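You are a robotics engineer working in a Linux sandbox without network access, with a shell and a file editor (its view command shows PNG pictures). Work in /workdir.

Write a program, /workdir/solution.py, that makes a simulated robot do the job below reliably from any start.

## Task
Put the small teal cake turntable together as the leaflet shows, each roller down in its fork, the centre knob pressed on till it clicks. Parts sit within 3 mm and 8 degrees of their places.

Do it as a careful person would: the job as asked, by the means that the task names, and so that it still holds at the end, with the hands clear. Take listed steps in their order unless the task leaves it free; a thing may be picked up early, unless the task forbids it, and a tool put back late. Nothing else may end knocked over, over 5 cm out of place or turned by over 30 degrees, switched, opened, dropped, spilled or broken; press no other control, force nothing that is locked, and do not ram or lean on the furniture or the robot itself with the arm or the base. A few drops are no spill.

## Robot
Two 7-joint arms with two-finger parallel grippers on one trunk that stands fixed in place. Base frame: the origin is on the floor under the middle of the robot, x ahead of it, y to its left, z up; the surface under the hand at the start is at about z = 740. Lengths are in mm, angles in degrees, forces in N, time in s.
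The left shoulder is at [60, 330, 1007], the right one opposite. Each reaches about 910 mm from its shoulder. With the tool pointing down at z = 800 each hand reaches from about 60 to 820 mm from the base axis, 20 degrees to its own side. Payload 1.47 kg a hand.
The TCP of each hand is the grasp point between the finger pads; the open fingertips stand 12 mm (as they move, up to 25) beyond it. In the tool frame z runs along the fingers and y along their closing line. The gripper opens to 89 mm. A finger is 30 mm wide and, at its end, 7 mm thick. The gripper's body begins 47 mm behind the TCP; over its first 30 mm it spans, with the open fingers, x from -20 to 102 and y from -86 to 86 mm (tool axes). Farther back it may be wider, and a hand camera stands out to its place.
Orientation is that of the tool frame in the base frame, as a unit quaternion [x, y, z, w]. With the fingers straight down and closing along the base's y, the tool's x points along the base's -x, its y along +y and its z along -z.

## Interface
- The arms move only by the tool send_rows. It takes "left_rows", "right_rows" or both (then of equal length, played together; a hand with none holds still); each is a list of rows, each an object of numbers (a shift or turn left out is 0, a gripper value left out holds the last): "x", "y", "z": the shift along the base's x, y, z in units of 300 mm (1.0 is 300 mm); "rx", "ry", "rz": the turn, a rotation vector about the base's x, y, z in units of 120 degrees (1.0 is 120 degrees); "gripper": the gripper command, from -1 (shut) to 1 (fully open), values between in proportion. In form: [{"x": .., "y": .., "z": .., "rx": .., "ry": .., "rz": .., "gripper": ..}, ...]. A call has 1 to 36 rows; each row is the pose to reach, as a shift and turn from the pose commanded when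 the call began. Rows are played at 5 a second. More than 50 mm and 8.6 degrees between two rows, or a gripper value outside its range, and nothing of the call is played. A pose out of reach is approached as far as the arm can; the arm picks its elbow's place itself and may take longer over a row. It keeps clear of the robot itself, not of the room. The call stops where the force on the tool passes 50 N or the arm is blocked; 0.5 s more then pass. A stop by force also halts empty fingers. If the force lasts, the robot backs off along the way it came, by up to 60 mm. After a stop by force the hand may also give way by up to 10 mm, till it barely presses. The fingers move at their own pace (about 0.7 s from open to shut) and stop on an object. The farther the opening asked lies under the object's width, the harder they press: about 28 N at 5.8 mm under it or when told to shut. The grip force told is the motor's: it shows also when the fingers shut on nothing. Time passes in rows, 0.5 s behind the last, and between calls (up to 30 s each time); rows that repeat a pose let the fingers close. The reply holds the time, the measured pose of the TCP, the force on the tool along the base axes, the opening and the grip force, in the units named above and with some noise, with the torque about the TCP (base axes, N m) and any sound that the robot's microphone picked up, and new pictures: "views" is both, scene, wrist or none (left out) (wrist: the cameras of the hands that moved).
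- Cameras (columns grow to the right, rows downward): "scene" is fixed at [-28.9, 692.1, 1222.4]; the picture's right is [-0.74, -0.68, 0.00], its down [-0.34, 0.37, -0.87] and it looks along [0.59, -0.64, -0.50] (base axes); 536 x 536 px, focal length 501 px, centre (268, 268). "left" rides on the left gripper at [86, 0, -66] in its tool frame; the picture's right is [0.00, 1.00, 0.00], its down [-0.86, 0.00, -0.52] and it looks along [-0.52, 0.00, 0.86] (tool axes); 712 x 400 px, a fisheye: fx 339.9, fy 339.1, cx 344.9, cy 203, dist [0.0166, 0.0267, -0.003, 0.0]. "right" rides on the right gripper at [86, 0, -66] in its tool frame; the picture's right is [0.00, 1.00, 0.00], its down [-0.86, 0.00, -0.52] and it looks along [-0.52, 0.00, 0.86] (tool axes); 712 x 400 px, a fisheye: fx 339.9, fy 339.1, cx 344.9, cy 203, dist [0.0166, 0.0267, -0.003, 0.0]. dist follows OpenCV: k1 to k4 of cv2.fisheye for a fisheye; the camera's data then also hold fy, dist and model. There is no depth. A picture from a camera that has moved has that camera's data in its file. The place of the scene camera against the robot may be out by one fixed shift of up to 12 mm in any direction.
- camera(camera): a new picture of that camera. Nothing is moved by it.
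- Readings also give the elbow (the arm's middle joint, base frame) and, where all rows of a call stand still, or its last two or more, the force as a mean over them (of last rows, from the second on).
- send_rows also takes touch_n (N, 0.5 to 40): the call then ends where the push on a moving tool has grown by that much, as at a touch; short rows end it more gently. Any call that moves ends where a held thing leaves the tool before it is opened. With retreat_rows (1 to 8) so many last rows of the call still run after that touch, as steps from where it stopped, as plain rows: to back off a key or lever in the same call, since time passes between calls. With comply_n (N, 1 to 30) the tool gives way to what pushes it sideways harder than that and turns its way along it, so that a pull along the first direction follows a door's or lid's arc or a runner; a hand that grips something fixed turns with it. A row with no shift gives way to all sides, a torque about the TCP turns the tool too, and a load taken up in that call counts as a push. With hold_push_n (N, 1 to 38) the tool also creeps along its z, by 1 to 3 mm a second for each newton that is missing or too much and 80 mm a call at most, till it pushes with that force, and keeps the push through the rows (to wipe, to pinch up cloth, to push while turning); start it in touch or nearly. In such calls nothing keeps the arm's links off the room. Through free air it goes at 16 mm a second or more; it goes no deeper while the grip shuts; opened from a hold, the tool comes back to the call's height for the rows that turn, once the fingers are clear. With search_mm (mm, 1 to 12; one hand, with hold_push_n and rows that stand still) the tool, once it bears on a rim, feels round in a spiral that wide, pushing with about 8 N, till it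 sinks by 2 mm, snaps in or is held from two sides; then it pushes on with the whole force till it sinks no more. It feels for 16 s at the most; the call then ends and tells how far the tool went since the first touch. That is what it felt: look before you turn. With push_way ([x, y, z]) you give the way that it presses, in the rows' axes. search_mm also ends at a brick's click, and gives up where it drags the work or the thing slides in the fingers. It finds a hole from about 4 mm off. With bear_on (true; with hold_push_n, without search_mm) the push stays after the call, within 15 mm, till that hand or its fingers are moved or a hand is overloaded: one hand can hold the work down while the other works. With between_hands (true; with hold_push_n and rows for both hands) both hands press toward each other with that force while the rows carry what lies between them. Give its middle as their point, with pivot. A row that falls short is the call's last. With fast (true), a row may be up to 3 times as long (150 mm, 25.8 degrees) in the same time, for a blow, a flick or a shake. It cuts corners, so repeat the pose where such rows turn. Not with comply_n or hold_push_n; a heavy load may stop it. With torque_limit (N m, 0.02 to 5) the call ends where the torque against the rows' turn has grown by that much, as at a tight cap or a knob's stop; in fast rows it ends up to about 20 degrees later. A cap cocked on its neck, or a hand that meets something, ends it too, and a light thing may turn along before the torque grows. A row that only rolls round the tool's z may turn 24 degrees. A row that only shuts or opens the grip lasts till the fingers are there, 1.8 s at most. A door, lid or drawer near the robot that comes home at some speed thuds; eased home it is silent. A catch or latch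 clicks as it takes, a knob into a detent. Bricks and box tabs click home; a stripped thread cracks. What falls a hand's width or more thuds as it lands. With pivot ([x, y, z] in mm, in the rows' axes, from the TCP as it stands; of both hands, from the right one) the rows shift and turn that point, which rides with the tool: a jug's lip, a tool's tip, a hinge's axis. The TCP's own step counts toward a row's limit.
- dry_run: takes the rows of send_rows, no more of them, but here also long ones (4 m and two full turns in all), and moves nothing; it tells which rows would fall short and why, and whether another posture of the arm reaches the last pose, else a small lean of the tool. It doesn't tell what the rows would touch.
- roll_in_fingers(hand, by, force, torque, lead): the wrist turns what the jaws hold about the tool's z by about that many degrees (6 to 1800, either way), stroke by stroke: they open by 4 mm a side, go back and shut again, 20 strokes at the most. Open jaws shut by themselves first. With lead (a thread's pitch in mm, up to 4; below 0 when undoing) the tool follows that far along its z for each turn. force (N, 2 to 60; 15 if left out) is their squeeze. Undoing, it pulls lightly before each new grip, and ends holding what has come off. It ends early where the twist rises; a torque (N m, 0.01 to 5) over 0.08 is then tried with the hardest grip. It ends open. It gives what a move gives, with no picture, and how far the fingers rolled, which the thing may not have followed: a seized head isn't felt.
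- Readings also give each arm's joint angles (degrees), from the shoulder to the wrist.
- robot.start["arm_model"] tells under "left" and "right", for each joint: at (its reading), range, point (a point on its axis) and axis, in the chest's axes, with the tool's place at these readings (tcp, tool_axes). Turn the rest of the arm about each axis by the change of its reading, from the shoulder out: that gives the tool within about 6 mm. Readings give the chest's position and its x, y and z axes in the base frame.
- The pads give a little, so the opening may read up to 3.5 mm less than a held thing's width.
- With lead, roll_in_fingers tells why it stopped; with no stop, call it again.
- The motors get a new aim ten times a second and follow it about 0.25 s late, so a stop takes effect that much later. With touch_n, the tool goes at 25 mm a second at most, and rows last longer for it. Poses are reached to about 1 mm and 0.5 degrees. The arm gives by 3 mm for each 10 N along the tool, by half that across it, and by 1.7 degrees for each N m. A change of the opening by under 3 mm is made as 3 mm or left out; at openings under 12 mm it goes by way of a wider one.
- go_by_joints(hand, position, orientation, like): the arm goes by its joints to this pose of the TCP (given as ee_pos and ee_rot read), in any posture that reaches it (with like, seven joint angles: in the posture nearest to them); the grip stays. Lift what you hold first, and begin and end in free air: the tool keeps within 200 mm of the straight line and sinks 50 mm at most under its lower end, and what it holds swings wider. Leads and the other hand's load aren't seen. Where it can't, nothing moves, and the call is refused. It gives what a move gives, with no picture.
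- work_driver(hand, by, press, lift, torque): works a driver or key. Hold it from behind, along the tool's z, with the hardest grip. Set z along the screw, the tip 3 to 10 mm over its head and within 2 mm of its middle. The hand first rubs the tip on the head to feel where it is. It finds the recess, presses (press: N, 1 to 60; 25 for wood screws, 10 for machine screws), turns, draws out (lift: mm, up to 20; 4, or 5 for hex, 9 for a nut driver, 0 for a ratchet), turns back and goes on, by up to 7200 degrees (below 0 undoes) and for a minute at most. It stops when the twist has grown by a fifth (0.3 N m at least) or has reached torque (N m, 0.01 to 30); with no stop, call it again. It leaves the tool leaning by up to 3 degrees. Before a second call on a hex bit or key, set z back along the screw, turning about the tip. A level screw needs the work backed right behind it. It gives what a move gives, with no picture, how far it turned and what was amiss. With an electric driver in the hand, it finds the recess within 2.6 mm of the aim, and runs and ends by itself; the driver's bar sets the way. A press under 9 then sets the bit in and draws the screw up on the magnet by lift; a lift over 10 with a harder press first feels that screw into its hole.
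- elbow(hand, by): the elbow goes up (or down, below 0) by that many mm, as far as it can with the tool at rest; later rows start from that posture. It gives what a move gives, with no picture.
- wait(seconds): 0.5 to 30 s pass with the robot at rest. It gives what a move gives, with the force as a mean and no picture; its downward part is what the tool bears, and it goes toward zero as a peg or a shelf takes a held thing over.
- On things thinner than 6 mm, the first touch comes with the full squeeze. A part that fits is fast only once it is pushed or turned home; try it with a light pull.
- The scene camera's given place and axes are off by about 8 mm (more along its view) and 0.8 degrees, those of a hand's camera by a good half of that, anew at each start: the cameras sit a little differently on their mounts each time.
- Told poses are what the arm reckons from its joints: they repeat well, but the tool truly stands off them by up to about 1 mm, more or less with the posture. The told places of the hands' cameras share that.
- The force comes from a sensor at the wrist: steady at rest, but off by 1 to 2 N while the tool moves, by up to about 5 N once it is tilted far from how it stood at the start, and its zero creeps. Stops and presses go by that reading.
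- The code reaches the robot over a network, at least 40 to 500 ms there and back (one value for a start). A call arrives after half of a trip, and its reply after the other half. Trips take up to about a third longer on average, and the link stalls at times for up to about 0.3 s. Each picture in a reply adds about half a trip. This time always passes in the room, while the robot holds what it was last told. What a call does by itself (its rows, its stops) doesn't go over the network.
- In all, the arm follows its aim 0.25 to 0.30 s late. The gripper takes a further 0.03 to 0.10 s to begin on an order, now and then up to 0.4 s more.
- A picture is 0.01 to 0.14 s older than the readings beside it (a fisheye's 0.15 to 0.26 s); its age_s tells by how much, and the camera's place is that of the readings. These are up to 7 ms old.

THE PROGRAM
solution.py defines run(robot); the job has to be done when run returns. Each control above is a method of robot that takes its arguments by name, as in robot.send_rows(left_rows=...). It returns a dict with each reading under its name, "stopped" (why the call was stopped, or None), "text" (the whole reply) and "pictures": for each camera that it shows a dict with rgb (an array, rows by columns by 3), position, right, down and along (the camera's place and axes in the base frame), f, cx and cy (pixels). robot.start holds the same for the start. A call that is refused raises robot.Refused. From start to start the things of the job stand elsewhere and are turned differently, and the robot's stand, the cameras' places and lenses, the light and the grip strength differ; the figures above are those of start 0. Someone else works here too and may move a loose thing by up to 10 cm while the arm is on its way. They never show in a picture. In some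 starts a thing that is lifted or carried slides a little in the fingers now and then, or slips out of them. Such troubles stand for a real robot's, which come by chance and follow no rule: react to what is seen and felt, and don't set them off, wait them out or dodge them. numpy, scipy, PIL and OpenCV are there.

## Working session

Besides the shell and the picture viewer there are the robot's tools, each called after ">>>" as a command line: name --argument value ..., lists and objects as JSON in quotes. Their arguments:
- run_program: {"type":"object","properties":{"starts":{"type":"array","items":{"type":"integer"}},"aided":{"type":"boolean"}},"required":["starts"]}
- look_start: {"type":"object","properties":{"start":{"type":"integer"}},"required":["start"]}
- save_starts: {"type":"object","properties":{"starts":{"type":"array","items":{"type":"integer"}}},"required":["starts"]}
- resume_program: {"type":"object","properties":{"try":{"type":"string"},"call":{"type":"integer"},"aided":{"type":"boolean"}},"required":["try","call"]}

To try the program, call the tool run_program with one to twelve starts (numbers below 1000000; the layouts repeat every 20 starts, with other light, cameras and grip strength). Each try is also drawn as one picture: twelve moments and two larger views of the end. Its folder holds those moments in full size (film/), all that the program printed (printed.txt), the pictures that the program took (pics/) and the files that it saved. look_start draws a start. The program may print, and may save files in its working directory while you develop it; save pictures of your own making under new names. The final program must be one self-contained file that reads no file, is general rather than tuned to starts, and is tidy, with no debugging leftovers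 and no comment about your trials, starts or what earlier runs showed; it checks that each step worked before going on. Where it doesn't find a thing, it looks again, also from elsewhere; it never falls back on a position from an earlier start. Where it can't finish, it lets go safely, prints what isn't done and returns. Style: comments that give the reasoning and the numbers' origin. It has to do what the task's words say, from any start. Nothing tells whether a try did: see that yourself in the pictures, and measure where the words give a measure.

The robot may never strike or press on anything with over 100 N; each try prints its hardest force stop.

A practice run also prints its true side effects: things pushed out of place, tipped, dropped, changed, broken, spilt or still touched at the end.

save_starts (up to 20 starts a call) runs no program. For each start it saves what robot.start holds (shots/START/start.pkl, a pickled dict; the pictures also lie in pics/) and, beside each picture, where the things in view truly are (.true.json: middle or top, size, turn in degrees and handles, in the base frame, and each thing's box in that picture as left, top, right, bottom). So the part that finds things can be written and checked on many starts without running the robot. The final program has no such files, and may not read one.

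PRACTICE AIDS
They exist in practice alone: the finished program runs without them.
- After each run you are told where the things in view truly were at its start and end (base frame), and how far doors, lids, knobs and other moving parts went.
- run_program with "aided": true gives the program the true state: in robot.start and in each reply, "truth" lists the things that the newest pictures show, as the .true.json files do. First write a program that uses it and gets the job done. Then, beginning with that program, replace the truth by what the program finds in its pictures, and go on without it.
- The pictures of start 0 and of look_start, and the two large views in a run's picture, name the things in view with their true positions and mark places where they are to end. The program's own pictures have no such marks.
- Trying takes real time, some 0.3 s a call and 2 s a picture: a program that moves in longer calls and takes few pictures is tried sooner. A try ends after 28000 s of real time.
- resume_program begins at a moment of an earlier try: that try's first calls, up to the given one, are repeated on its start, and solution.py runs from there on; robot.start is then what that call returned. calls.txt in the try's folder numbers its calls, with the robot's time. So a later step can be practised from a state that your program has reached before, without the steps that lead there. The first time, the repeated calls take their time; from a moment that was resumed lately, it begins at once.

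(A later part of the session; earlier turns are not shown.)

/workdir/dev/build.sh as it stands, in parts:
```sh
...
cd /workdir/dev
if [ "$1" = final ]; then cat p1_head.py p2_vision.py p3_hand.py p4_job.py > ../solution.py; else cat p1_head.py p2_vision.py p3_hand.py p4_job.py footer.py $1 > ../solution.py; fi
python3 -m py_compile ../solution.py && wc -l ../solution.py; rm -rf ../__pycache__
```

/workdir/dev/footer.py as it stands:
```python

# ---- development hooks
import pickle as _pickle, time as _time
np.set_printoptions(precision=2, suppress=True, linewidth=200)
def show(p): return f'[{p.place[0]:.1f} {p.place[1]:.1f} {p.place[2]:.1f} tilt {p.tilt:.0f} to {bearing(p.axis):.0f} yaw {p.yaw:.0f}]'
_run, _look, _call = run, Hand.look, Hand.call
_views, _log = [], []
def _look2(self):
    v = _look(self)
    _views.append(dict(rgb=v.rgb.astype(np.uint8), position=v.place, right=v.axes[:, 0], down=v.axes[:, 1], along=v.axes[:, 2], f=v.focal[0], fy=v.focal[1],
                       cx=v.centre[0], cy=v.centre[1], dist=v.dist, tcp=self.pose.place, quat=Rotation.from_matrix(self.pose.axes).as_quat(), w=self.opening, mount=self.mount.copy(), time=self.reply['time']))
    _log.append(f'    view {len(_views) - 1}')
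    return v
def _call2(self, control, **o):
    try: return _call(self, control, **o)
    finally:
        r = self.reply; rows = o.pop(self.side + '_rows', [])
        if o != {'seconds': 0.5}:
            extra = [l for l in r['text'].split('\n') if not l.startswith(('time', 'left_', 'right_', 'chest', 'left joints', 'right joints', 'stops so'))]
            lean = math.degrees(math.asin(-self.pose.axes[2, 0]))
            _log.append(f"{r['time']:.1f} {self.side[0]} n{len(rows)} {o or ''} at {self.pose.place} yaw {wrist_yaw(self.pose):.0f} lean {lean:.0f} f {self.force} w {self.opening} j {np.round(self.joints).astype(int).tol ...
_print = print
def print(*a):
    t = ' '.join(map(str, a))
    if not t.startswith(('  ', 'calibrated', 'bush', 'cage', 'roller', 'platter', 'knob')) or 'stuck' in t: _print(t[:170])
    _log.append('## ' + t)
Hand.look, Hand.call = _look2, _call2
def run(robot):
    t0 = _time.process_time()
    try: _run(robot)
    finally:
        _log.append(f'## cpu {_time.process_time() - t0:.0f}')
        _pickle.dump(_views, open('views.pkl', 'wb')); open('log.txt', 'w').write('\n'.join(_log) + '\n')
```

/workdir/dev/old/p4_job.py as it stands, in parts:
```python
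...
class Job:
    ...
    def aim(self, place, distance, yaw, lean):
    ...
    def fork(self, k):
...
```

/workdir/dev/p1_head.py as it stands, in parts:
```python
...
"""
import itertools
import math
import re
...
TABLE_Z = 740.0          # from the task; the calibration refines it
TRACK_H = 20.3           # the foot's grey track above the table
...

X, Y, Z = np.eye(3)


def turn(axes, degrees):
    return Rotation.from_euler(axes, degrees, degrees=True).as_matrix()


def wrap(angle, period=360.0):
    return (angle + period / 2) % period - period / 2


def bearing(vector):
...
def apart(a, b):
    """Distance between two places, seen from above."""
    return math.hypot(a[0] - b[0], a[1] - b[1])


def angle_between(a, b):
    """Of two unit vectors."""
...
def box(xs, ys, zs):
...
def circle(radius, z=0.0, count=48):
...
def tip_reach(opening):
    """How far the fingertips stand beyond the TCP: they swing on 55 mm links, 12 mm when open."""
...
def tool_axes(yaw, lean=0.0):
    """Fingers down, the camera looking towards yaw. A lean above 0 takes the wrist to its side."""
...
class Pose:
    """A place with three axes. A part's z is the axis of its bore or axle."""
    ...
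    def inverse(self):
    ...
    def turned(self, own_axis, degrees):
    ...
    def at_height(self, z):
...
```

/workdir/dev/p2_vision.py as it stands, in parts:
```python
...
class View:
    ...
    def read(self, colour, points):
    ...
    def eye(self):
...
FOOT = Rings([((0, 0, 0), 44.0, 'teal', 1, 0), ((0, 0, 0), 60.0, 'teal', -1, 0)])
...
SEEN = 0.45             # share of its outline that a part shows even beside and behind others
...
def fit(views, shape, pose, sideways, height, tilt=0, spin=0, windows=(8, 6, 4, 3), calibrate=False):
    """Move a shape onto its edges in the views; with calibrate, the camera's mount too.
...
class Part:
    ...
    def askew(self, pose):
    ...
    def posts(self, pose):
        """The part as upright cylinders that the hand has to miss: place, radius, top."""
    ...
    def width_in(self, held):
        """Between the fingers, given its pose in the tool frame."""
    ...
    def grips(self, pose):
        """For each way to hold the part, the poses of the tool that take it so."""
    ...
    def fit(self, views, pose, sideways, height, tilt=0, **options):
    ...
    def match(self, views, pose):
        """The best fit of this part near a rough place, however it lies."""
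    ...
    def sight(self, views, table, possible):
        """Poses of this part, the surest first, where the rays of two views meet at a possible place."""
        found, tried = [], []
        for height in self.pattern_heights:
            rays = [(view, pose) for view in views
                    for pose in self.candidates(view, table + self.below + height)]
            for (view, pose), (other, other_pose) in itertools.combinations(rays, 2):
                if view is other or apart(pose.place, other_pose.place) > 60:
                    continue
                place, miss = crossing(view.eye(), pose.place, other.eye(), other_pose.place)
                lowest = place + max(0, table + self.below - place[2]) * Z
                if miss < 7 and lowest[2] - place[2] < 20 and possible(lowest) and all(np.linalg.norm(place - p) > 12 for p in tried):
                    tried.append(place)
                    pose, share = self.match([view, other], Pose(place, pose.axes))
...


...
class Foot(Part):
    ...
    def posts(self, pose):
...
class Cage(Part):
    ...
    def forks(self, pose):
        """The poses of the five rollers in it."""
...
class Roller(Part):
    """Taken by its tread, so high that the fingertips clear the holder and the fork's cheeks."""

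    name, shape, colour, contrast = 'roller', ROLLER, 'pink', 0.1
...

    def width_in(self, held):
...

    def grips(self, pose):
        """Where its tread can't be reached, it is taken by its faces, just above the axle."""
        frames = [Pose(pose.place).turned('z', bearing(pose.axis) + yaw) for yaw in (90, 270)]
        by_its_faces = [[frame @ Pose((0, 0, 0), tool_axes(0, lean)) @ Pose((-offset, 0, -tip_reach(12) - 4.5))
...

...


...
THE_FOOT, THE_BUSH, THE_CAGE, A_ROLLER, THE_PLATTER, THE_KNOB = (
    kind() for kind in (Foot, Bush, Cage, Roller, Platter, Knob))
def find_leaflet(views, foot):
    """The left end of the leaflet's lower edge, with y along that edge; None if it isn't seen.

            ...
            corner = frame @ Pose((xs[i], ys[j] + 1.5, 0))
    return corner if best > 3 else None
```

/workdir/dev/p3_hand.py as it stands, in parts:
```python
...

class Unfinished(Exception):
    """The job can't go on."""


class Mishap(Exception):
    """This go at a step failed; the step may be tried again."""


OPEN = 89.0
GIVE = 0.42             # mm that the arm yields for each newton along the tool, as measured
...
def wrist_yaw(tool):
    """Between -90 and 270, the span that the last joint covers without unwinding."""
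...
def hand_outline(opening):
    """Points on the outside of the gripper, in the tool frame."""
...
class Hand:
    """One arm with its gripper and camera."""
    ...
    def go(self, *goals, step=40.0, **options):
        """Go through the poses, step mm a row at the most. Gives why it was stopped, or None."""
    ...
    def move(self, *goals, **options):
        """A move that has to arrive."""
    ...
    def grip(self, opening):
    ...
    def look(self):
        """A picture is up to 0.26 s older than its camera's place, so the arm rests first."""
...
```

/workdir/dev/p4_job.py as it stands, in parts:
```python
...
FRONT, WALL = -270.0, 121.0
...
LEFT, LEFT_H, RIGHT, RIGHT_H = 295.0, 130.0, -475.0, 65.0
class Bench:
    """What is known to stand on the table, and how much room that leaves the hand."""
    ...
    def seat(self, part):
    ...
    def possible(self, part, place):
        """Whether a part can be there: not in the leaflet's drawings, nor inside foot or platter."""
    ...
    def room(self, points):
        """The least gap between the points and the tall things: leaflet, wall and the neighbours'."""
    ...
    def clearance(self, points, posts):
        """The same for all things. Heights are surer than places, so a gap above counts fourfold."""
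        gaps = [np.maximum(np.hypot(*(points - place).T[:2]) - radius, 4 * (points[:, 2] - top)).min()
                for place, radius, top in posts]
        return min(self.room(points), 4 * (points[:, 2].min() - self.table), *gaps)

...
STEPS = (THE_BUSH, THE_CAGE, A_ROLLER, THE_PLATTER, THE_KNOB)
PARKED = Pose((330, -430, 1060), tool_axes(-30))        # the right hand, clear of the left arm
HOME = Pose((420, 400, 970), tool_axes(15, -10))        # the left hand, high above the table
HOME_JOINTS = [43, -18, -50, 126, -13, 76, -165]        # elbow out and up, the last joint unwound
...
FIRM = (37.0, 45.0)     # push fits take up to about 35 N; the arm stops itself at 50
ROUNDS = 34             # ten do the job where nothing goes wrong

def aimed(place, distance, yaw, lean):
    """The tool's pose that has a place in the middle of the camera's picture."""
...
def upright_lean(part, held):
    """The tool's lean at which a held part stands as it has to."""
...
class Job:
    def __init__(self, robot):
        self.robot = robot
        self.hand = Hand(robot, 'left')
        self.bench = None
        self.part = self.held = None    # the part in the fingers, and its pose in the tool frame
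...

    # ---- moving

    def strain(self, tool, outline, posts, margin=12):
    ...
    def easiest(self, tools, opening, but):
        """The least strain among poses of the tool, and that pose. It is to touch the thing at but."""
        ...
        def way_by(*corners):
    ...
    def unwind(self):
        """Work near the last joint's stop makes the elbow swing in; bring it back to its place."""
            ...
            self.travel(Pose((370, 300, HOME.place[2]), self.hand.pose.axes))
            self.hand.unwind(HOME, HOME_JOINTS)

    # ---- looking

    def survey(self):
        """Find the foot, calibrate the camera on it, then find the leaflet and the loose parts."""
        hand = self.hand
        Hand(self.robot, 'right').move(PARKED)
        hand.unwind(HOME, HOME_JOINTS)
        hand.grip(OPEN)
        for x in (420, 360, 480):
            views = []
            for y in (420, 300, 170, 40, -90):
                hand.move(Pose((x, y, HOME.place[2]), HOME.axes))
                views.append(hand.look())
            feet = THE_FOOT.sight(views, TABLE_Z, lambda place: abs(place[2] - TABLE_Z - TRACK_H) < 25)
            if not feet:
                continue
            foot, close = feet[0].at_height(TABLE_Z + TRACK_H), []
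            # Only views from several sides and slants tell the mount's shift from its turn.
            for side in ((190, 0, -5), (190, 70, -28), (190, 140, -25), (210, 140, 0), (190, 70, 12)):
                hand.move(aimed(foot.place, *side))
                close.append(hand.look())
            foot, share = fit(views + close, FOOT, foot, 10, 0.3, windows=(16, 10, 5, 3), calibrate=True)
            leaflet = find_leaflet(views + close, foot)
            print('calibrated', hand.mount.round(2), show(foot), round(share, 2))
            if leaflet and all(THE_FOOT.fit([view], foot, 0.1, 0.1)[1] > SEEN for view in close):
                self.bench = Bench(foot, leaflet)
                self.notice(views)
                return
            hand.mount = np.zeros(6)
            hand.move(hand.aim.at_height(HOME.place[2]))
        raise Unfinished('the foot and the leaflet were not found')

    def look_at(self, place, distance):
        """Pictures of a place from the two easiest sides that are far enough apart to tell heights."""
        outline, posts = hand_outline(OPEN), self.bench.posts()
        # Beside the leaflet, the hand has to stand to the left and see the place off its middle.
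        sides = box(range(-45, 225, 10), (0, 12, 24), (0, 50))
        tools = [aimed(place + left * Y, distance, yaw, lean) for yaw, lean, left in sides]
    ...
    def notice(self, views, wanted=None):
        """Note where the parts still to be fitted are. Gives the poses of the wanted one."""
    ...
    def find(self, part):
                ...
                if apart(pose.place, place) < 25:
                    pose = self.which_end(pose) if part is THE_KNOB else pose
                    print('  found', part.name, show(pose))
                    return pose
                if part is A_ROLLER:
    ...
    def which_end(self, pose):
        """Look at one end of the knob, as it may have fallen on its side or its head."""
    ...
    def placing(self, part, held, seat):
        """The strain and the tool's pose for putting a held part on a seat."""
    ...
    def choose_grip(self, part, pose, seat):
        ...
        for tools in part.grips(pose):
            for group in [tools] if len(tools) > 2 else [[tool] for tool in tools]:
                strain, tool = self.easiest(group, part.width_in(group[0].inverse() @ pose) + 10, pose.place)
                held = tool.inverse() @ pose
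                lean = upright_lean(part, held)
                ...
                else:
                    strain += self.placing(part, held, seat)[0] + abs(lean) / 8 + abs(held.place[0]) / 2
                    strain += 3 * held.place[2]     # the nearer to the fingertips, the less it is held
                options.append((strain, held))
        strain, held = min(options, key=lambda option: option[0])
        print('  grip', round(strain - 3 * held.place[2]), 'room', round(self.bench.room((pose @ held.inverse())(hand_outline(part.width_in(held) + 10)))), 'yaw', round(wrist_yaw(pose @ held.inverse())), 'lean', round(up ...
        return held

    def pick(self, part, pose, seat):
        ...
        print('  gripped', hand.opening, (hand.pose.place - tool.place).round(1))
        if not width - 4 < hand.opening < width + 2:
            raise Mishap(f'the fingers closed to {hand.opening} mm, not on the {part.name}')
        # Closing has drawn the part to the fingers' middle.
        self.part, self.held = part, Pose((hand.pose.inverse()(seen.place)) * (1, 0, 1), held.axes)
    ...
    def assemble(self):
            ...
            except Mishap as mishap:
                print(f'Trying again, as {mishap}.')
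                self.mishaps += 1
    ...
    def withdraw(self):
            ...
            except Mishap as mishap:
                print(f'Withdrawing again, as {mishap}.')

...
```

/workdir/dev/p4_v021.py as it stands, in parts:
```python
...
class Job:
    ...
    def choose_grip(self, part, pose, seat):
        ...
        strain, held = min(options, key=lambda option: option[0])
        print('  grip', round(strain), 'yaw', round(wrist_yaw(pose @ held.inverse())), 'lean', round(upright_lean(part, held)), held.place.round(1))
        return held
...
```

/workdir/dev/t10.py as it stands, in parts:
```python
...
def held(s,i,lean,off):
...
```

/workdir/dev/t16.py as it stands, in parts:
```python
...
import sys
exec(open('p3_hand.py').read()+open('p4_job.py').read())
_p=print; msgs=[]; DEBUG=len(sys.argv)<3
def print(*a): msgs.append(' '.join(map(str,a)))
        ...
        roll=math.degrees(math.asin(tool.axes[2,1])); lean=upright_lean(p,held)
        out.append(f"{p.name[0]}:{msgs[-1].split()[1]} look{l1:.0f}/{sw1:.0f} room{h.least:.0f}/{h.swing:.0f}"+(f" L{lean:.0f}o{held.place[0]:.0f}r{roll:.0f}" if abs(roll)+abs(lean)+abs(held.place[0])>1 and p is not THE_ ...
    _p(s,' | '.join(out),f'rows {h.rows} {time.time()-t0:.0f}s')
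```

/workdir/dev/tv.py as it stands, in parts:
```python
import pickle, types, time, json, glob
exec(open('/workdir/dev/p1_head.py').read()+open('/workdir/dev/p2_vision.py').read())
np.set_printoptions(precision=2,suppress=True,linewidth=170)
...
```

```bash
cd /workdir/dev; python3 - <<'E'
def sub(s,a,b,n=1):
    assert s.count(a)==n,(a,s.count(a)); return s.replace(a,b)
s=open('p4_job.py').read()
s=sub(s,'''                    strain += self.placing(part, held, seat)[0] + abs(lean) / 8 + abs(held.place[0]) / 2
                    strain += 3 * held.place[2]     # the nearer to the fingertips, the less it is held
''','''                    # Fingers that lean, stand aside or roll hold less of the part, and less exactly.
                    strain += abs(lean) / 2.5 + abs(held.place[0]) / 2 + 25 * abs(tool.axes[2, 1])
                    strain += self.placing(part, held, seat)[0]
''')
s=sub(s,"round(strain - 3 * held.place[2])","round(strain)")
open('p4_job.py','w').write(s)
E
(python3 t16.py 0 1 2 3 4 5 6 7 8 9 > /tmp/a.txt &  python3 t16.py 10 11 12 13 14 15 16 17 18 19 > /tmp/b.txt; wait); cat /tmp/a.txt /tmp/b.txt | sed 's/look[0-9]*\/-*[0-9]* //g; s/room//g; s/r-*0//g; s/rows.*//'
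```

```text
0 b:0 99/58 | c:0 72/52 | r:4 30/39F | r:3 38/21F | r:4 26/33 L0o-4F | r:6 52/82F | r:1 25/51F | p:22 55/60 | k:2 99/53 
1 b:0 81/52 | c:12 15/32 L18o8 | r:3 34/65 L0o-4F | r:5 11/44F | r:16 11/3 L10o6 | r:3 35/86F | r:23 13/-3 L10o6 | p:25 36/57 | k:0 92/53 
2 b:0 13/21 | c:7 29/28 L10o6 | r:6 42/3 | r:1 28/60F | r:22 23/1 L25o8 | r:2 22/31F | r:26 18/-7 L18o8 | p:23 19/10 | k:4 99/45 L0o-7 
3 b:0 99/52 | c:0 44/51 | r:5 25/16 L0o-4F | r:4 24/20 L0o-4F | r:48 7/-11 L10o8r-7 | r:4 36/75F | r:27 11/-13 L10o6 | p:21 30/56 | k:0 99/55 
4 b:0 13/26 | c:0 36/55 | r:3 20/89F | r:5 18/84F | r:27 11/-4 L18o8 | r:4 32/59F | r:35 24/-12 L25o8 | p:21 55/62 | k:0 99/51 
5 b:0 79/54 | c:0 18/56 | r:4 28/18 L0o-4F | r:3 24/82F | r:24 12/-6 L10o6 | r:1 29/64F | r:24 17/-14 L10o6 | p:29 33/-1 | k:0 90/53 
6 b:2 55/53 | c:0 79/56 | r:1 41/42F | r:35 9/-15 L0o0r7 | r:5 27/67F | r:61 15/-31 L18o8 | r:4 15/54F | p:21 34/62 | k:1 99/48 
7 b:0 88/57 | c:0 18/50 | r:4 27/38 L0o-4F | r:5 43/73F | r:29 25/-4 L25o8 | r:3 23/57F | r:31 17/-13 L18o8 | p:21 23/59 | k:3 42/58 
8 b:0 99/58 | c:0 82/56 | r:4 26/30 L0o-4F | r:4 16/99F | r:4 12/12 | r:2 40/73F | r:4 21/6 | p:21 54/46 | k:0 90/57 
9 b:0 99/53 | c:0 39/53 | r:4 28/22 L0o-4F | r:6 29/88F | r:23 12/2 L10o6 | r:3 27/83F | r:20 15/-7 L10o6 | p:21 63/64 | k:1 15/23 
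10 b:0 30/55 | c:1 11/55 | r:2 21/81F | r:5 30/74F | r:27 11/-12 L0o-7 | r:35 13/-16 L10o8r7 | r:4 32/7F | p:21 55/47 | k:0 99/52 
11 b:0 99/51 | c:1 14/59 | r:4 19/17F | r:2 23/26F | r:16 13/-0 L0o-7 | r:5 30/82F | r:23 21/-7 L10o6 | p:21 43/56 | k:0 12/59 
12 b:0 93/55 | c:0 26/57 | r:2 22/46F | r:5 28/82F | r:24 16/-7 L10o6 | r:32 13/-14 L10o6 | r:2 32/21F | p:26 48/54 | k:0 24/57 
13 b:0 95/60 | c:0 50/57 | r:6 23/78 L0o-4F | r:4 28/20 L0o-4F | r:4 13/7 L0o-4F | r:6 31/94F | r:2 13/56F | p:21 32/58 | k:0 92/55 
14 b:0 99/52 | c:0 14/56 | r:2 13/86F | r:5 13/88F | r:18 12/1 L10o6 | r:4 35/83F | r:27 12/-6 L10o6 | p:26 57/62 | k:0 99/55 
15 b:0 99/55 | c:0 52/58 | r:2 21/20F | r:3 22/92F | r:5 16/11 L0o-4F | r:2 29/78F | r:5 16/11F | p:21 43/58 | k:0 99/51 
16 b:0 35/53 | c:0 48/51 | r:4 20/11 L0o-4F | r:6 24/5 | r:36 7/1 L18o8 | r:4 37/88F | r:19 22/1 L18o8 | p:21 70/56 | k:0 95/57 
17 b:0 32/58 | c:0 52/29 | r:5 24/25 L0o-4F | r:7 24/65 L0o-4F | r:29 8/1 L18o8 | r:5 37/61F | r:30 23/-6 L25o8 | p:22 59/63 | k:1 99/54 
18 b:0 92/58 | c:0 90/59 | r:3 28/36 L0o-4F | r:3 38/20F | r:23 19/-3 L18o8 | r:2 28/67F | r:32 22/-12 L25o8 | p:24 24/57 | k:5 38/53 L0o7 
19 b:0 13/52 | c:0 76/58 | r:3 11/32F | r:5 28/86F | r:3 17/51 L0o-4F | r:4 41/79F | r:2 12/25F | p:33 60/-4 | k:0 99/58 
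```

```bash
cd /workdir/dev; python3 - <<'E'
import re
def sub(s,a,b,n=1):
    assert s.count(a)==n,(a,s.count(a)); return s.replace(a,b)
s=open('p4_job.py').read()
s='\n'.join(l for l in s.split('\n') if not re.match(r"\s*print\(('  |'calibrated'|part\.name)",l))
s=sub(s,'''        if not width - 4 < hand.opening < width + 2:
            raise Mishap(f'the fingers closed to {hand.opening} mm, not on the {part.name}')
''','''        if not width - 4 < hand.opening < width + 2:        # the pads give by up to 3.5 mm
            hand.grip(width + 10)
            raise Mishap(f'the fingers did not close on the {part.name}')
''')
s=sub(s,'''                    pose = self.which_end(pose) if part is THE_KNOB else pose
                    return pose
''','''                    return self.which_end(pose) if part is THE_KNOB else pose
''')
s=sub(s,"ROUNDS = 34             # ten do the job where nothing goes wrong","ROUNDS = 45             # eleven do the job where nothing goes wrong")
s=sub(s,"print(f'Trying again, as {mishap}.')","print(f'Trying again: {mishap}')")
s=sub(s,"print(f'Withdrawing again, as {mishap}.')","print(f'Withdrawing again: {mishap}')")
s=sub(s,'''            self.hand.unwind(HOME, HOME_JOINTS)

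''','''            with contextlib.suppress(Mishap):       # refused, the work goes on in the present posture
                self.hand.unwind(HOME, HOME_JOINTS)

''')
a=s.index('    def survey(self):'); b=s.index('    def look_at(self')
s=s[:a]+'''    def survey(self):
        """Get the arms ready and take stock of the table; if that fails, from further back or ahead."""
        for x in (420, 360, 480, 420):
            try:
                Hand(self.robot, 'right').move(PARKED)
                self.hand.unwind(HOME, HOME_JOINTS)
                self.hand.grip(OPEN)
                return self.take_stock(x)
            except Mishap as mishap:
                print(f'Looking again: {mishap}')
                self.hand.go(self.hand.aim.at_height(HOME.place[2]))
        raise Unfinished('the foot and the leaflet were not found')

    def take_stock(self, x):
        """Find the foot, calibrate the camera on it, then find the leaflet and the loose parts."""
        hand, views, close = self.hand, [], []
        hand.mount = np.zeros(6)
        for y in (420, 300, 170, 40, -90):
            hand.move(Pose((x, y, HOME.place[2]), HOME.axes))
            views.append(hand.look())
        feet = THE_FOOT.sight(views, TABLE_Z, lambda place: abs(place[2] - TABLE_Z - TRACK_H) < 25)
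        if not feet:
            raise Mishap('the foot is not in sight')
        foot = feet[0].at_height(TABLE_Z + TRACK_H)
        # Only views from several sides and slants tell the mount's shift from its turn.
        for side in ((190, 0, -5), (190, 70, -28), (190, 140, -25), (210, 140, 0), (190, 70, 12)):
            hand.move(aimed(foot.place, *side))
            close.append(hand.look())
        foot, _ = fit(views + close, FOOT, foot, 10, 0.3, windows=(16, 10, 5, 3), calibrate=True)
        if any(THE_FOOT.fit([view], foot, 0.1, 0.1)[1] < SEEN for view in close):
            raise Mishap('the pictures of the foot do not agree')
        self.bench = Bench(foot, find_leaflet(views + close, foot))
        self.notice(views)

'''+s[b:]
open('p4_job.py','w').write(s)
s=open('p1_head.py').read()
s=sub(s,"import itertools\n","import contextlib\nimport itertools\n")
s=sub(s,'''X, Y, Z = np.eye(3)

''','''X, Y, Z = np.eye(3)


class Unfinished(Exception):
    """The job can't go on."""


class Mishap(Exception):
    """This go at a step failed; the step may be tried again."""

''')
open('p1_head.py','w').write(s)
s=open('p3_hand.py').read()
s=sub(s,'''class Unfinished(Exception):
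    """The job can't go on."""


class Mishap(Exception):
    """This go at a step failed; the step may be tried again."""


''','')
open('p3_hand.py','w').write(s)
s=open('p2_vision.py').read()
s=sub(s,"with y along that edge; None if it isn't seen.","with y along that edge.")
s=sub(s,"    return corner if best > 3 else None\n","    if best < 3:        # 30 clear votes, or 90 mm of the edge in one picture\n        raise Mishap('the leaflet is not in sight')\n    return corner\n")
open('p2_vision.py','w').write(s)
E
cat p1_head.py p2_vision.py p3_hand.py p4_job.py | awk 'length>105 {print NR": "length": "$0}'; grep -n "print(" p4_job.py
```

```text
430: 106:         return np.vstack([circle(r, z, 1 + int(r / 2)) for r in radii for z in (-self.below, self.above)])
499: 134:                 if miss < 7 and lowest[2] - place[2] < 20 and possible(lowest) and all(np.linalg.norm(place - p) > 12 for p in tried):
581: 111:         by_its_faces = [[frame @ Pose((0, 0, 0), tool_axes(0, lean)) @ Pose((-offset, 0, -tip_reach(12) - 4.5))
629: 106:         holes = 2 * np.argmax(ndimage.gaussian_filter1d(np.where(dark, dark, dark.min()), 6, mode='wrap'))
634: 107:     """Its snap takes more than the grip bears, so it is set on the spindle and then pressed from above."""
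641: 106:         """The outline hardly tells its ends apart, but the bore is darker than its rim by 0.2 or more."""
855: 110:         inside = part.radius < 50 and any(apart(place, pose.place) < large.radius and place[2] < pose.place[2]
856: 109:                                           for large in (THE_FOOT, THE_PLATTER) for pose in self.poses[large])
875: 106:         lifts = [top + 10 - points[np.hypot(*(points - place).T[:2]) < radius + 20, 2].min(initial=np.inf)
890: 109:         return level.at_height(z) if abs(pose.tilt - tilt) < slack and abs(pose.place[2] - z) < 4.5 else pose
897: 111:         gaps = np.min([np.hypot(*(spots - place).T[:2]) - radius for place, radius, _ in self.posts()], axis=0)
962: 107:         return min(((self.strain(tool, outline, posts), tool) for tool in tools), key=lambda pair: pair[0])
984: 106:             return tool + bench.leaflet.axes[:, 0] * min(0, -110 - bench.leaflet.inverse()(tool.place)[0])
999: 112:         way = min((way_by(*map(drawn_back, ends)) for ends in ((), (start,), (goal,), (start, goal))), key=cost)
1068: 109:         for part in sorted({*STEPS[STEPS.index(self.due):], wanted} - {None}, key=lambda part: -part.radius):
1083: 108:         known = sorted((pose.place for pose in bench.poses[part]), key=lambda p: apart(p, bench.foot.place))
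1085: 109:         spots = bench.leaflet(np.vstack([box((-220, -80), (-440, -270, -100, 70, 230), (0,)), (40, 130, 0)]))
1109: 109:         tools = [aimed(pose.place, 180, bearing(pose.axis) + yaw, 12) for yaw in (-30, 0, 30, 150, 180, 210)]
1114: 106:         return THE_CAGE.forks(self.bench.poses[THE_CAGE][0].at_height(self.bench.seat(THE_CAGE).place[2]))
1148: 106:         """Follow the turntable by the foot's track, or the platter that hides it. False if it is gone."""
1171: 108:                     return THE_PLATTER, None, None      # it has fallen on the turntable and has to go aside
1197: 111:         tools = [Pose(seat.place - axes @ held.place, axes) for axes in (tool_axes(yaw, lean) for yaw in yaws)]
1205: 109:                 strain, tool = self.easiest(group, part.width_in(group[0].inverse() @ pose) + 10, pose.place)
1231: 110:             self.bench.felt.extend(hand.pose(box((0,), (-width / 2 - 9, width / 2 + 9), (tip_reach(width),))))
1374: 109:         print('Not fitted:', ', '.join(part.name for part in STEPS[STEPS.index(job.due):]) + f' ({reason}).')
216:                print(f'Looking again: {mishap}')
547:                print(f'Trying again: {mishap}')
558:                print(f'Withdrawing again: {mishap}')
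566:        print('The turntable is together.')
568:        print('Not fitted:', ', '.join(part.name for part in STEPS[STEPS.index(job.due):]) + f' ({reason}).')
```

```bash
cd /workdir/dev; python3 - <<'E'
def sub(s,a,b,n=1):
    assert s.count(a)==n,(a,s.count(a)); return s.replace(a,b)
s=open('p2_vision.py').read()
s=sub(s,'''        return np.vstack([circle(r, z, 1 + int(r / 2)) for r in radii for z in (-self.below, self.above)])
''','''        return np.vstack([circle(radius, z, 1 + int(radius / 2))
                          for radius in radii for z in (-self.below, self.above)])
''')
s=sub(s,'''                lowest = place + max(0, table + self.below - place[2]) * Z
                if miss < 7 and lowest[2] - place[2] < 20 and possible(lowest) and all(np.linalg.norm(place - p) > 12 for p in tried):
''','''                too_low = max(0, table + self.below - place[2])     # rough rays may meet in the table
                if (miss < 7 and too_low < 20 and possible(place + too_low * Z)
                        and all(np.linalg.norm(place - earlier) > 12 for earlier in tried)):
''')
s=sub(s,'''        by_its_faces = [[frame @ Pose((0, 0, 0), tool_axes(0, lean)) @ Pose((-offset, 0, -tip_reach(12) - 4.5))
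                         for frame in frames] for lean, offset in ((0, 0), (-45, -4))]
        return super().grips(pose) + ([] if self.askew(pose) else by_its_faces)
''','''        reach = tip_reach(self.below + self.above) + 4.5        # 2 clear of the 5 mm axle
        holds = [Pose((offset, 0, reach), tool_axes(0, lean).T).inverse()
                 for lean, offset in ((0, 0), (-45, -4)) if not self.askew(pose)]
        return super().grips(pose) + [[frame @ hold for frame in frames] for hold in holds]
''')
s=sub(s,'''        """Where its tread can't be reached, it is taken by its faces, just above the axle."""
''','''        """Those by the tread, and those by the faces with the fingertips just above the axle."""
''')
s=sub(s,'''    """Taken by its tread, so high that the fingertips clear the holder and the fork's cheeks."""
''','''    """Taken by its faces, which centres it where the fork is narrow, or near the wall by its tread.

    Either way the grip is so high that the fingertips clear the holder and the fork.
    """
''')
s=sub(s,'''        holes = 2 * np.argmax(ndimage.gaussian_filter1d(np.where(dark, dark, dark.min()), 6, mode='wrap'))
        return [(pose.turned('z', holes - 90), 5)]
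''','''        dark = ndimage.gaussian_filter1d(np.where(dark, dark, dark.min()), 6, mode='wrap')
        return [(pose.turned('z', 2 * dark.argmax() - 90), 5)]
''')
s=sub(s,'''"""Its snap takes more than the grip bears, so it is set on the spindle and then pressed from above."""''','''"""Its snap takes more than the grip bears, so it is set down first and then pressed from above."""''')
s=sub(s,'''"""The outline hardly tells its ends apart, but the bore is darker than its rim by 0.2 or more."""''','''"""The outline hardly tells its ends apart, but the bore is darker than its rim by about 0.2."""''')
open('p2_vision.py','w').write(s)

s=open('p4_job.py').read()
s=sub(s,'''        inside = part.radius < 50 and any(apart(place, pose.place) < large.radius and place[2] < pose.place[2]
                                          for large in (THE_FOOT, THE_PLATTER) for pose in self.poses[large])
        return (0 < z < 85 and FRONT - 50 < x < (WALL if y > 0 else 0)
                and RIGHT - 70 < y < LEFT + 70 and not inside)
''','''        inside = any(apart(place, pose.place) < large.radius and place[2] < pose.place[2]
                     for large in (THE_FOOT, THE_PLATTER) for pose in self.poses[large])
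        return (0 < z < 85 and FRONT - 50 < x < (WALL if y > 0 else 0)
                and RIGHT - 70 < y < LEFT + 70 and not (inside and part.radius < 50))
''')
s=sub(s,'''        gaps = [np.maximum(np.hypot(*(points - place).T[:2]) - radius, 4 * (points[:, 2] - top)).min()
''','''        gaps = [np.maximum(apart(points.T, place) - radius, 4 * (points[:, 2] - top)).min()
''')
s=sub(s,"points[np.hypot(*(points - place).T[:2]) < radius + 20, 2]","points[apart(points.T, place) < radius + 20, 2]")
s=sub(s,'''        return level.at_height(z) if abs(pose.tilt - tilt) < slack and abs(pose.place[2] - z) < 4.5 else pose
''','''        rests = abs(pose.tilt - tilt) < slack and abs(pose.place[2] - z) < 4.5
        return level.at_height(z) if rests else pose
''')
s=sub(s,'''        gaps = np.min([np.hypot(*(spots - place).T[:2]) - radius for place, radius, _ in self.posts()], axis=0)
        far = np.hypot(*(spots - near).T[:2])
        return spots[np.argmax(np.minimum(gaps - part.radius, 70) - far / 15)]
''','''        gaps = np.min([apart(spots.T, place) - radius for place, radius, _ in self.posts()], axis=0)
        return spots[np.argmax(np.minimum(gaps - part.radius, 70) - apart(spots.T, near) / 15)]
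''')
s=sub(s,'''        return min(((self.strain(tool, outline, posts), tool) for tool in tools), key=lambda pair: pair[0])
''','''        strains = [self.strain(tool, outline, posts) for tool in tools]
        return min(strains), tools[np.argmin(strains)]
''')
s=sub(s,'''            return tool + bench.leaflet.axes[:, 0] * min(0, -110 - bench.leaflet.inverse()(tool.place)[0])
''','''            """110 mm before the leaflet, where the camera can swing all round."""
            x = bench.leaflet.inverse()(tool.place)[0]
            return tool + min(0, -110 - x) * bench.leaflet.axes[:, 0]
''')
s=sub(s,'''        way = min((way_by(*map(drawn_back, ends)) for ends in ((), (start,), (goal,), (start, goal))), key=cost)
''','''        detours = ((), (start,), (goal,), (start, goal))
        way = min((way_by(*map(drawn_back, ends)) for ends in detours), key=cost)
''')
s=sub(s,'''        for part in sorted({*STEPS[STEPS.index(self.due):], wanted} - {None}, key=lambda part: -part.radius):
''','''        # The large ones first, as they tell where a small one can't be.
        for part in sorted({*self.left_to_fit(), wanted} - {None}, key=lambda part: -part.radius):
''')
s=sub(s,'''        known = sorted((pose.place for pose in bench.poses[part]), key=lambda p: apart(p, bench.foot.place))
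        yield from known
        spots = bench.leaflet(np.vstack([box((-220, -80), (-440, -270, -100, 70, 230), (0,)), (40, 130, 0)]))
        for spot in sorted(spots, key=lambda spot: apart(spot, known[0] if known else bench.foot.place)):
''','''        known = nearest_first([pose.place for pose in bench.poses[part]], bench.foot.place)
        yield from known
        # A look covers some 200 mm: two rows before the leaflet, and one look beside it.
        spots = np.vstack([box((-220, -80), (-440, -270, -100, 70, 230), (0,)), (40, 130, 0)])
        for spot in nearest_first(bench.leaflet(spots), known[0] if known else bench.foot.place):
''')
s=sub(s,'''        tools = [aimed(pose.place, 180, bearing(pose.axis) + yaw, 12) for yaw in (-30, 0, 30, 150, 180, 210)]
''','''        tools = [aimed(pose.place, 180, bearing(pose.axis) + yaw, 12)
                 for yaw in (-30, 0, 30, 150, 180, 210)]
''')
s=sub(s,'''        return THE_CAGE.forks(self.bench.poses[THE_CAGE][0].at_height(self.bench.seat(THE_CAGE).place[2]))
''','''        cage, seat = self.bench.poses[THE_CAGE][0], self.bench.seat(THE_CAGE)
        return THE_CAGE.forks(cage.at_height(seat.place[2]))
''')
s=sub(s,'''"""Follow the turntable by the foot's track, or the platter that hides it. False if it is gone."""''','''"""Follow the turntable by its track, or by the platter that hides that. False if it is gone."""''')
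s=sub(s,'''                    return THE_PLATTER, None, None      # it has fallen on the turntable and has to go aside
''','''                    return THE_PLATTER, None, None      # fallen on the turntable, it has to go aside
''')
s=sub(s,'''        tools = [Pose(seat.place - axes @ held.place, axes) for axes in (tool_axes(yaw, lean) for yaw in yaws)]
''','''        tools = [Pose(seat.place, tool_axes(yaw, lean)) @ Pose(-held.place) for yaw in yaws]
''')
s=sub(s,'''            for group in [tools] if len(tools) > 2 else [[tool] for tool in tools]:
                strain, tool = self.easiest(group, part.width_in(group[0].inverse() @ pose) + 10, pose.place)
''','''            opening = part.width_in(tools[0].inverse() @ pose) + 10
            # A round part can be put down at any turn; with the others the side matters there too.
            for group in [tools] if len(tools) > 2 else [[tool] for tool in tools]:
                strain, tool = self.easiest(group, opening, pose.place)
''')
s=sub(s,'''        strain, held = min(options, key=lambda option: option[0])
        return held
''','''        return min(options, key=lambda option: option[0])[1]
''')
s=sub(s,'''            self.bench.felt.extend(hand.pose(box((0,), (-width / 2 - 9, width / 2 + 9), (tip_reach(width),))))
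''','''            fingertips = box((0,), (-width / 2 - 9, width / 2 + 9), (tip_reach(width),))
            self.bench.felt.extend(hand.pose(fingertips))
''')
s=sub(s,'''', '.join(part.name for part in STEPS[STEPS.index(job.due):]) + f' ({reason}).')''','''', '.join(part.name for part in job.left_to_fit()) + f' ({reason}).')''')
s=sub(s,'''    # ---- moving
''','''    def left_to_fit(self):
        return STEPS[STEPS.index(self.due):]

    # ---- moving
''')
s=sub(s,'''        for x in (420, 360, 480, 420):
            try:
                Hand(self.robot, 'right').move(PARKED)
''','''        for x in (420, 360, 480, 420):
            try:
                self.idle_hand.move(PARKED)
''')
s=sub(s,'''        self.robot = robot
        self.hand = Hand(robot, 'left')
''','''        self.hand, self.idle_hand = Hand(robot, 'left'), Hand(robot, 'right')
''')
open('p4_job.py','w').write(s)
s=open('p1_head.py').read()
s=sub(s,'''    return math.hypot(a[0] - b[0], a[1] - b[1])
''','''    return np.hypot(a[0] - b[0], a[1] - b[1])


def nearest_first(places, to):
    return sorted(places, key=lambda place: apart(place, to))
''')
open('p1_head.py','w').write(s)

open('footer.py','w').write('''

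# ---- development hooks
import pickle as _pickle, time as _time, sys as _sys
np.set_printoptions(precision=2, suppress=True, linewidth=200)
def show(p): return f'[{p.place[0]:.1f} {p.place[1]:.1f} {p.place[2]:.1f} tilt {p.tilt:.0f} to {bearing(p.axis):.0f} yaw {p.yaw:.0f}]'
_run, _look, _call = run, Hand.look, Hand.call
_views, _log = [], []
def note(*a): _log.append('## ' + ' '.join(map(str, a)))
def _look2(self):
    v = _look(self)
    _views.append(dict(rgb=v.rgb.astype(np.uint8), position=v.place, right=v.axes[:, 0], down=v.axes[:, 1], along=v.axes[:, 2], f=v.focal[0], fy=v.focal[1],
                       cx=v.centre[0], cy=v.centre[1], dist=v.dist, tcp=self.pose.place, quat=Rotation.from_matrix(self.pose.axes).as_quat(), w=self.opening, mount=self.mount.copy(), time=self.reply['time']))
    _log.append(f'    view {len(_views) - 1}')
    return v
def _call2(self, control, **o):
    try: return _call(self, control, **o)
    finally:
        r = self.reply; rows = o.pop(self.side + '_rows', [])
        if o != {'seconds': 0.5}:
            extra = [l for l in r['text'].split('\\n') if not l.startswith(('time', 'left_', 'right_', 'chest', 'left joints', 'right joints', 'stops so'))]
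            lean = math.degrees(math.asin(-self.pose.axes[2, 0]))
            _log.append(f"{r['time']:.1f} {self.side[0]} n{len(rows)} {'joints' if 'like' in o else o or ''} at {self.pose.place} yaw {wrist_yaw(self.pose):.0f} lean {lean:.0f} f {self.force} w {self.opening} j {np.round(self.joints).astype(int).tolist()} {' | '.join(extra)}")
_print = print
def print(*a):
    t = ' '.join(map(str, a)); _print(t[:110]); note(t)
Hand.look, Hand.call = _look2, _call2
def _after(cls, name, report):
    old = getattr(cls, name)
    def new(*a, **o):
        r = old(*a, **o); f = _sys._getframe(1)
        report(r, f.f_code.co_name, f.f_locals, *a)
        return r
    setattr(cls, name, new)
def _fitted(r, who, L, part, views, pose, *a):
    if who in ('pick', 'on_spindle', 'empty_forks', 'follow', 'has_slid', 'take_stock'):
        note(' ', who, part.name, (r[0].place - L.get('seat' if who == 'on_spindle' else '', pose).place).round(1), round(angle_between(r[0].axis, pose.axis), 1), round(r[1], 2))
_after(Part, 'fit', _fitted)
_after(Job, 'take_stock', lambda r, w, L, j, x: note('calibrated', j.hand.mount, show(j.bench.foot), 'leaflet', show(j.bench.leaflet), 'wall', round(j.bench.wall), {p.name: len(q) for p, q in j.bench.poses.items()}))
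_after(Job, 'find', lambda r, w, L, j, part: note('  found', part.name, show(r)))
_after(Job, 'next_step', lambda r, w, L, j: r and note(r[0].name, 'stuck' if r[2] else '' if r[1] else 'aside', round(j.hand.reply['time'])))
_after(Job, 'choose_grip', lambda held, w, L, j, part, pose, seat: note('  grip room', round(j.bench.room((pose @ held.inverse())(hand_outline(part.width_in(held) + 10)))), 'yaw', round(wrist_yaw(pose @ held.inverse())), 'lean', round(upright_lean(part, held)), held.place.round(1)))
_after(Job, 'check_grip', lambda r, w, L, j: w == 'insert' and note('  lowered', (j.hand.pose.place - L['tool'].place).round(1), j.hand.force))
_after(Hand, 'press', lambda r, w, L, h, f: note('  pressed', w, f, (h.pose.place - L['tool'].place).round(1), 'lift', w == 'press_home' and round(h.pose.place[2] - L['reach'] - L['self'].bench.seat(L['part']).place[2], 1), h.heard_snap))
def run(robot):
    t0 = _time.process_time()
    try: _run(robot)
    finally:
        _log.append(f'## cpu {_time.process_time() - t0:.0f}')
        _pickle.dump(_views, open('views.pkl', 'wb')); open('log.txt', 'w').write('\\n'.join(_log) + '\\n')
''')
s=open('t16.py').read()
s=s.replace("{msgs[-1].split()[1]} ","")
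open('t16.py','w').write(s)
E
cat p1_head.py p2_vision.py p3_hand.py p4_job.py | awk 'length>105 {print NR": "length": "$0}'; python3 t16.py 3 16 | sed 's/look[0-9]*\/-*[0-9]* //g; s/room//g; s/r-*0//g; s/rows.*//'; ./build.sh; python3 -m pyflakes ../solution.py 2>&1 | head; df -h /workdir | tail -1; du -sh ../runs
```

```text
3 b:99/52 | c:44/51 | r:25/16 L0o-4F | r:24/20 L0o-4F | r:7/-11 L10o8r-7 | r:36/75F | r:11/-13 L10o6 | p:30/56 | k:99/55 
16 b:35/53 | c:48/51 | r:20/11 L0o-4F | r:24/5 | r:7/1 L18o8 | r:37/88F | r:22/1 L18o8 | p:70/56 | k:95/57 
1448 ../solution.py
python3.13: No module named pyflakes
/dev/vda        252G  4.7G   77G   6% /
3.2G	../runs
```

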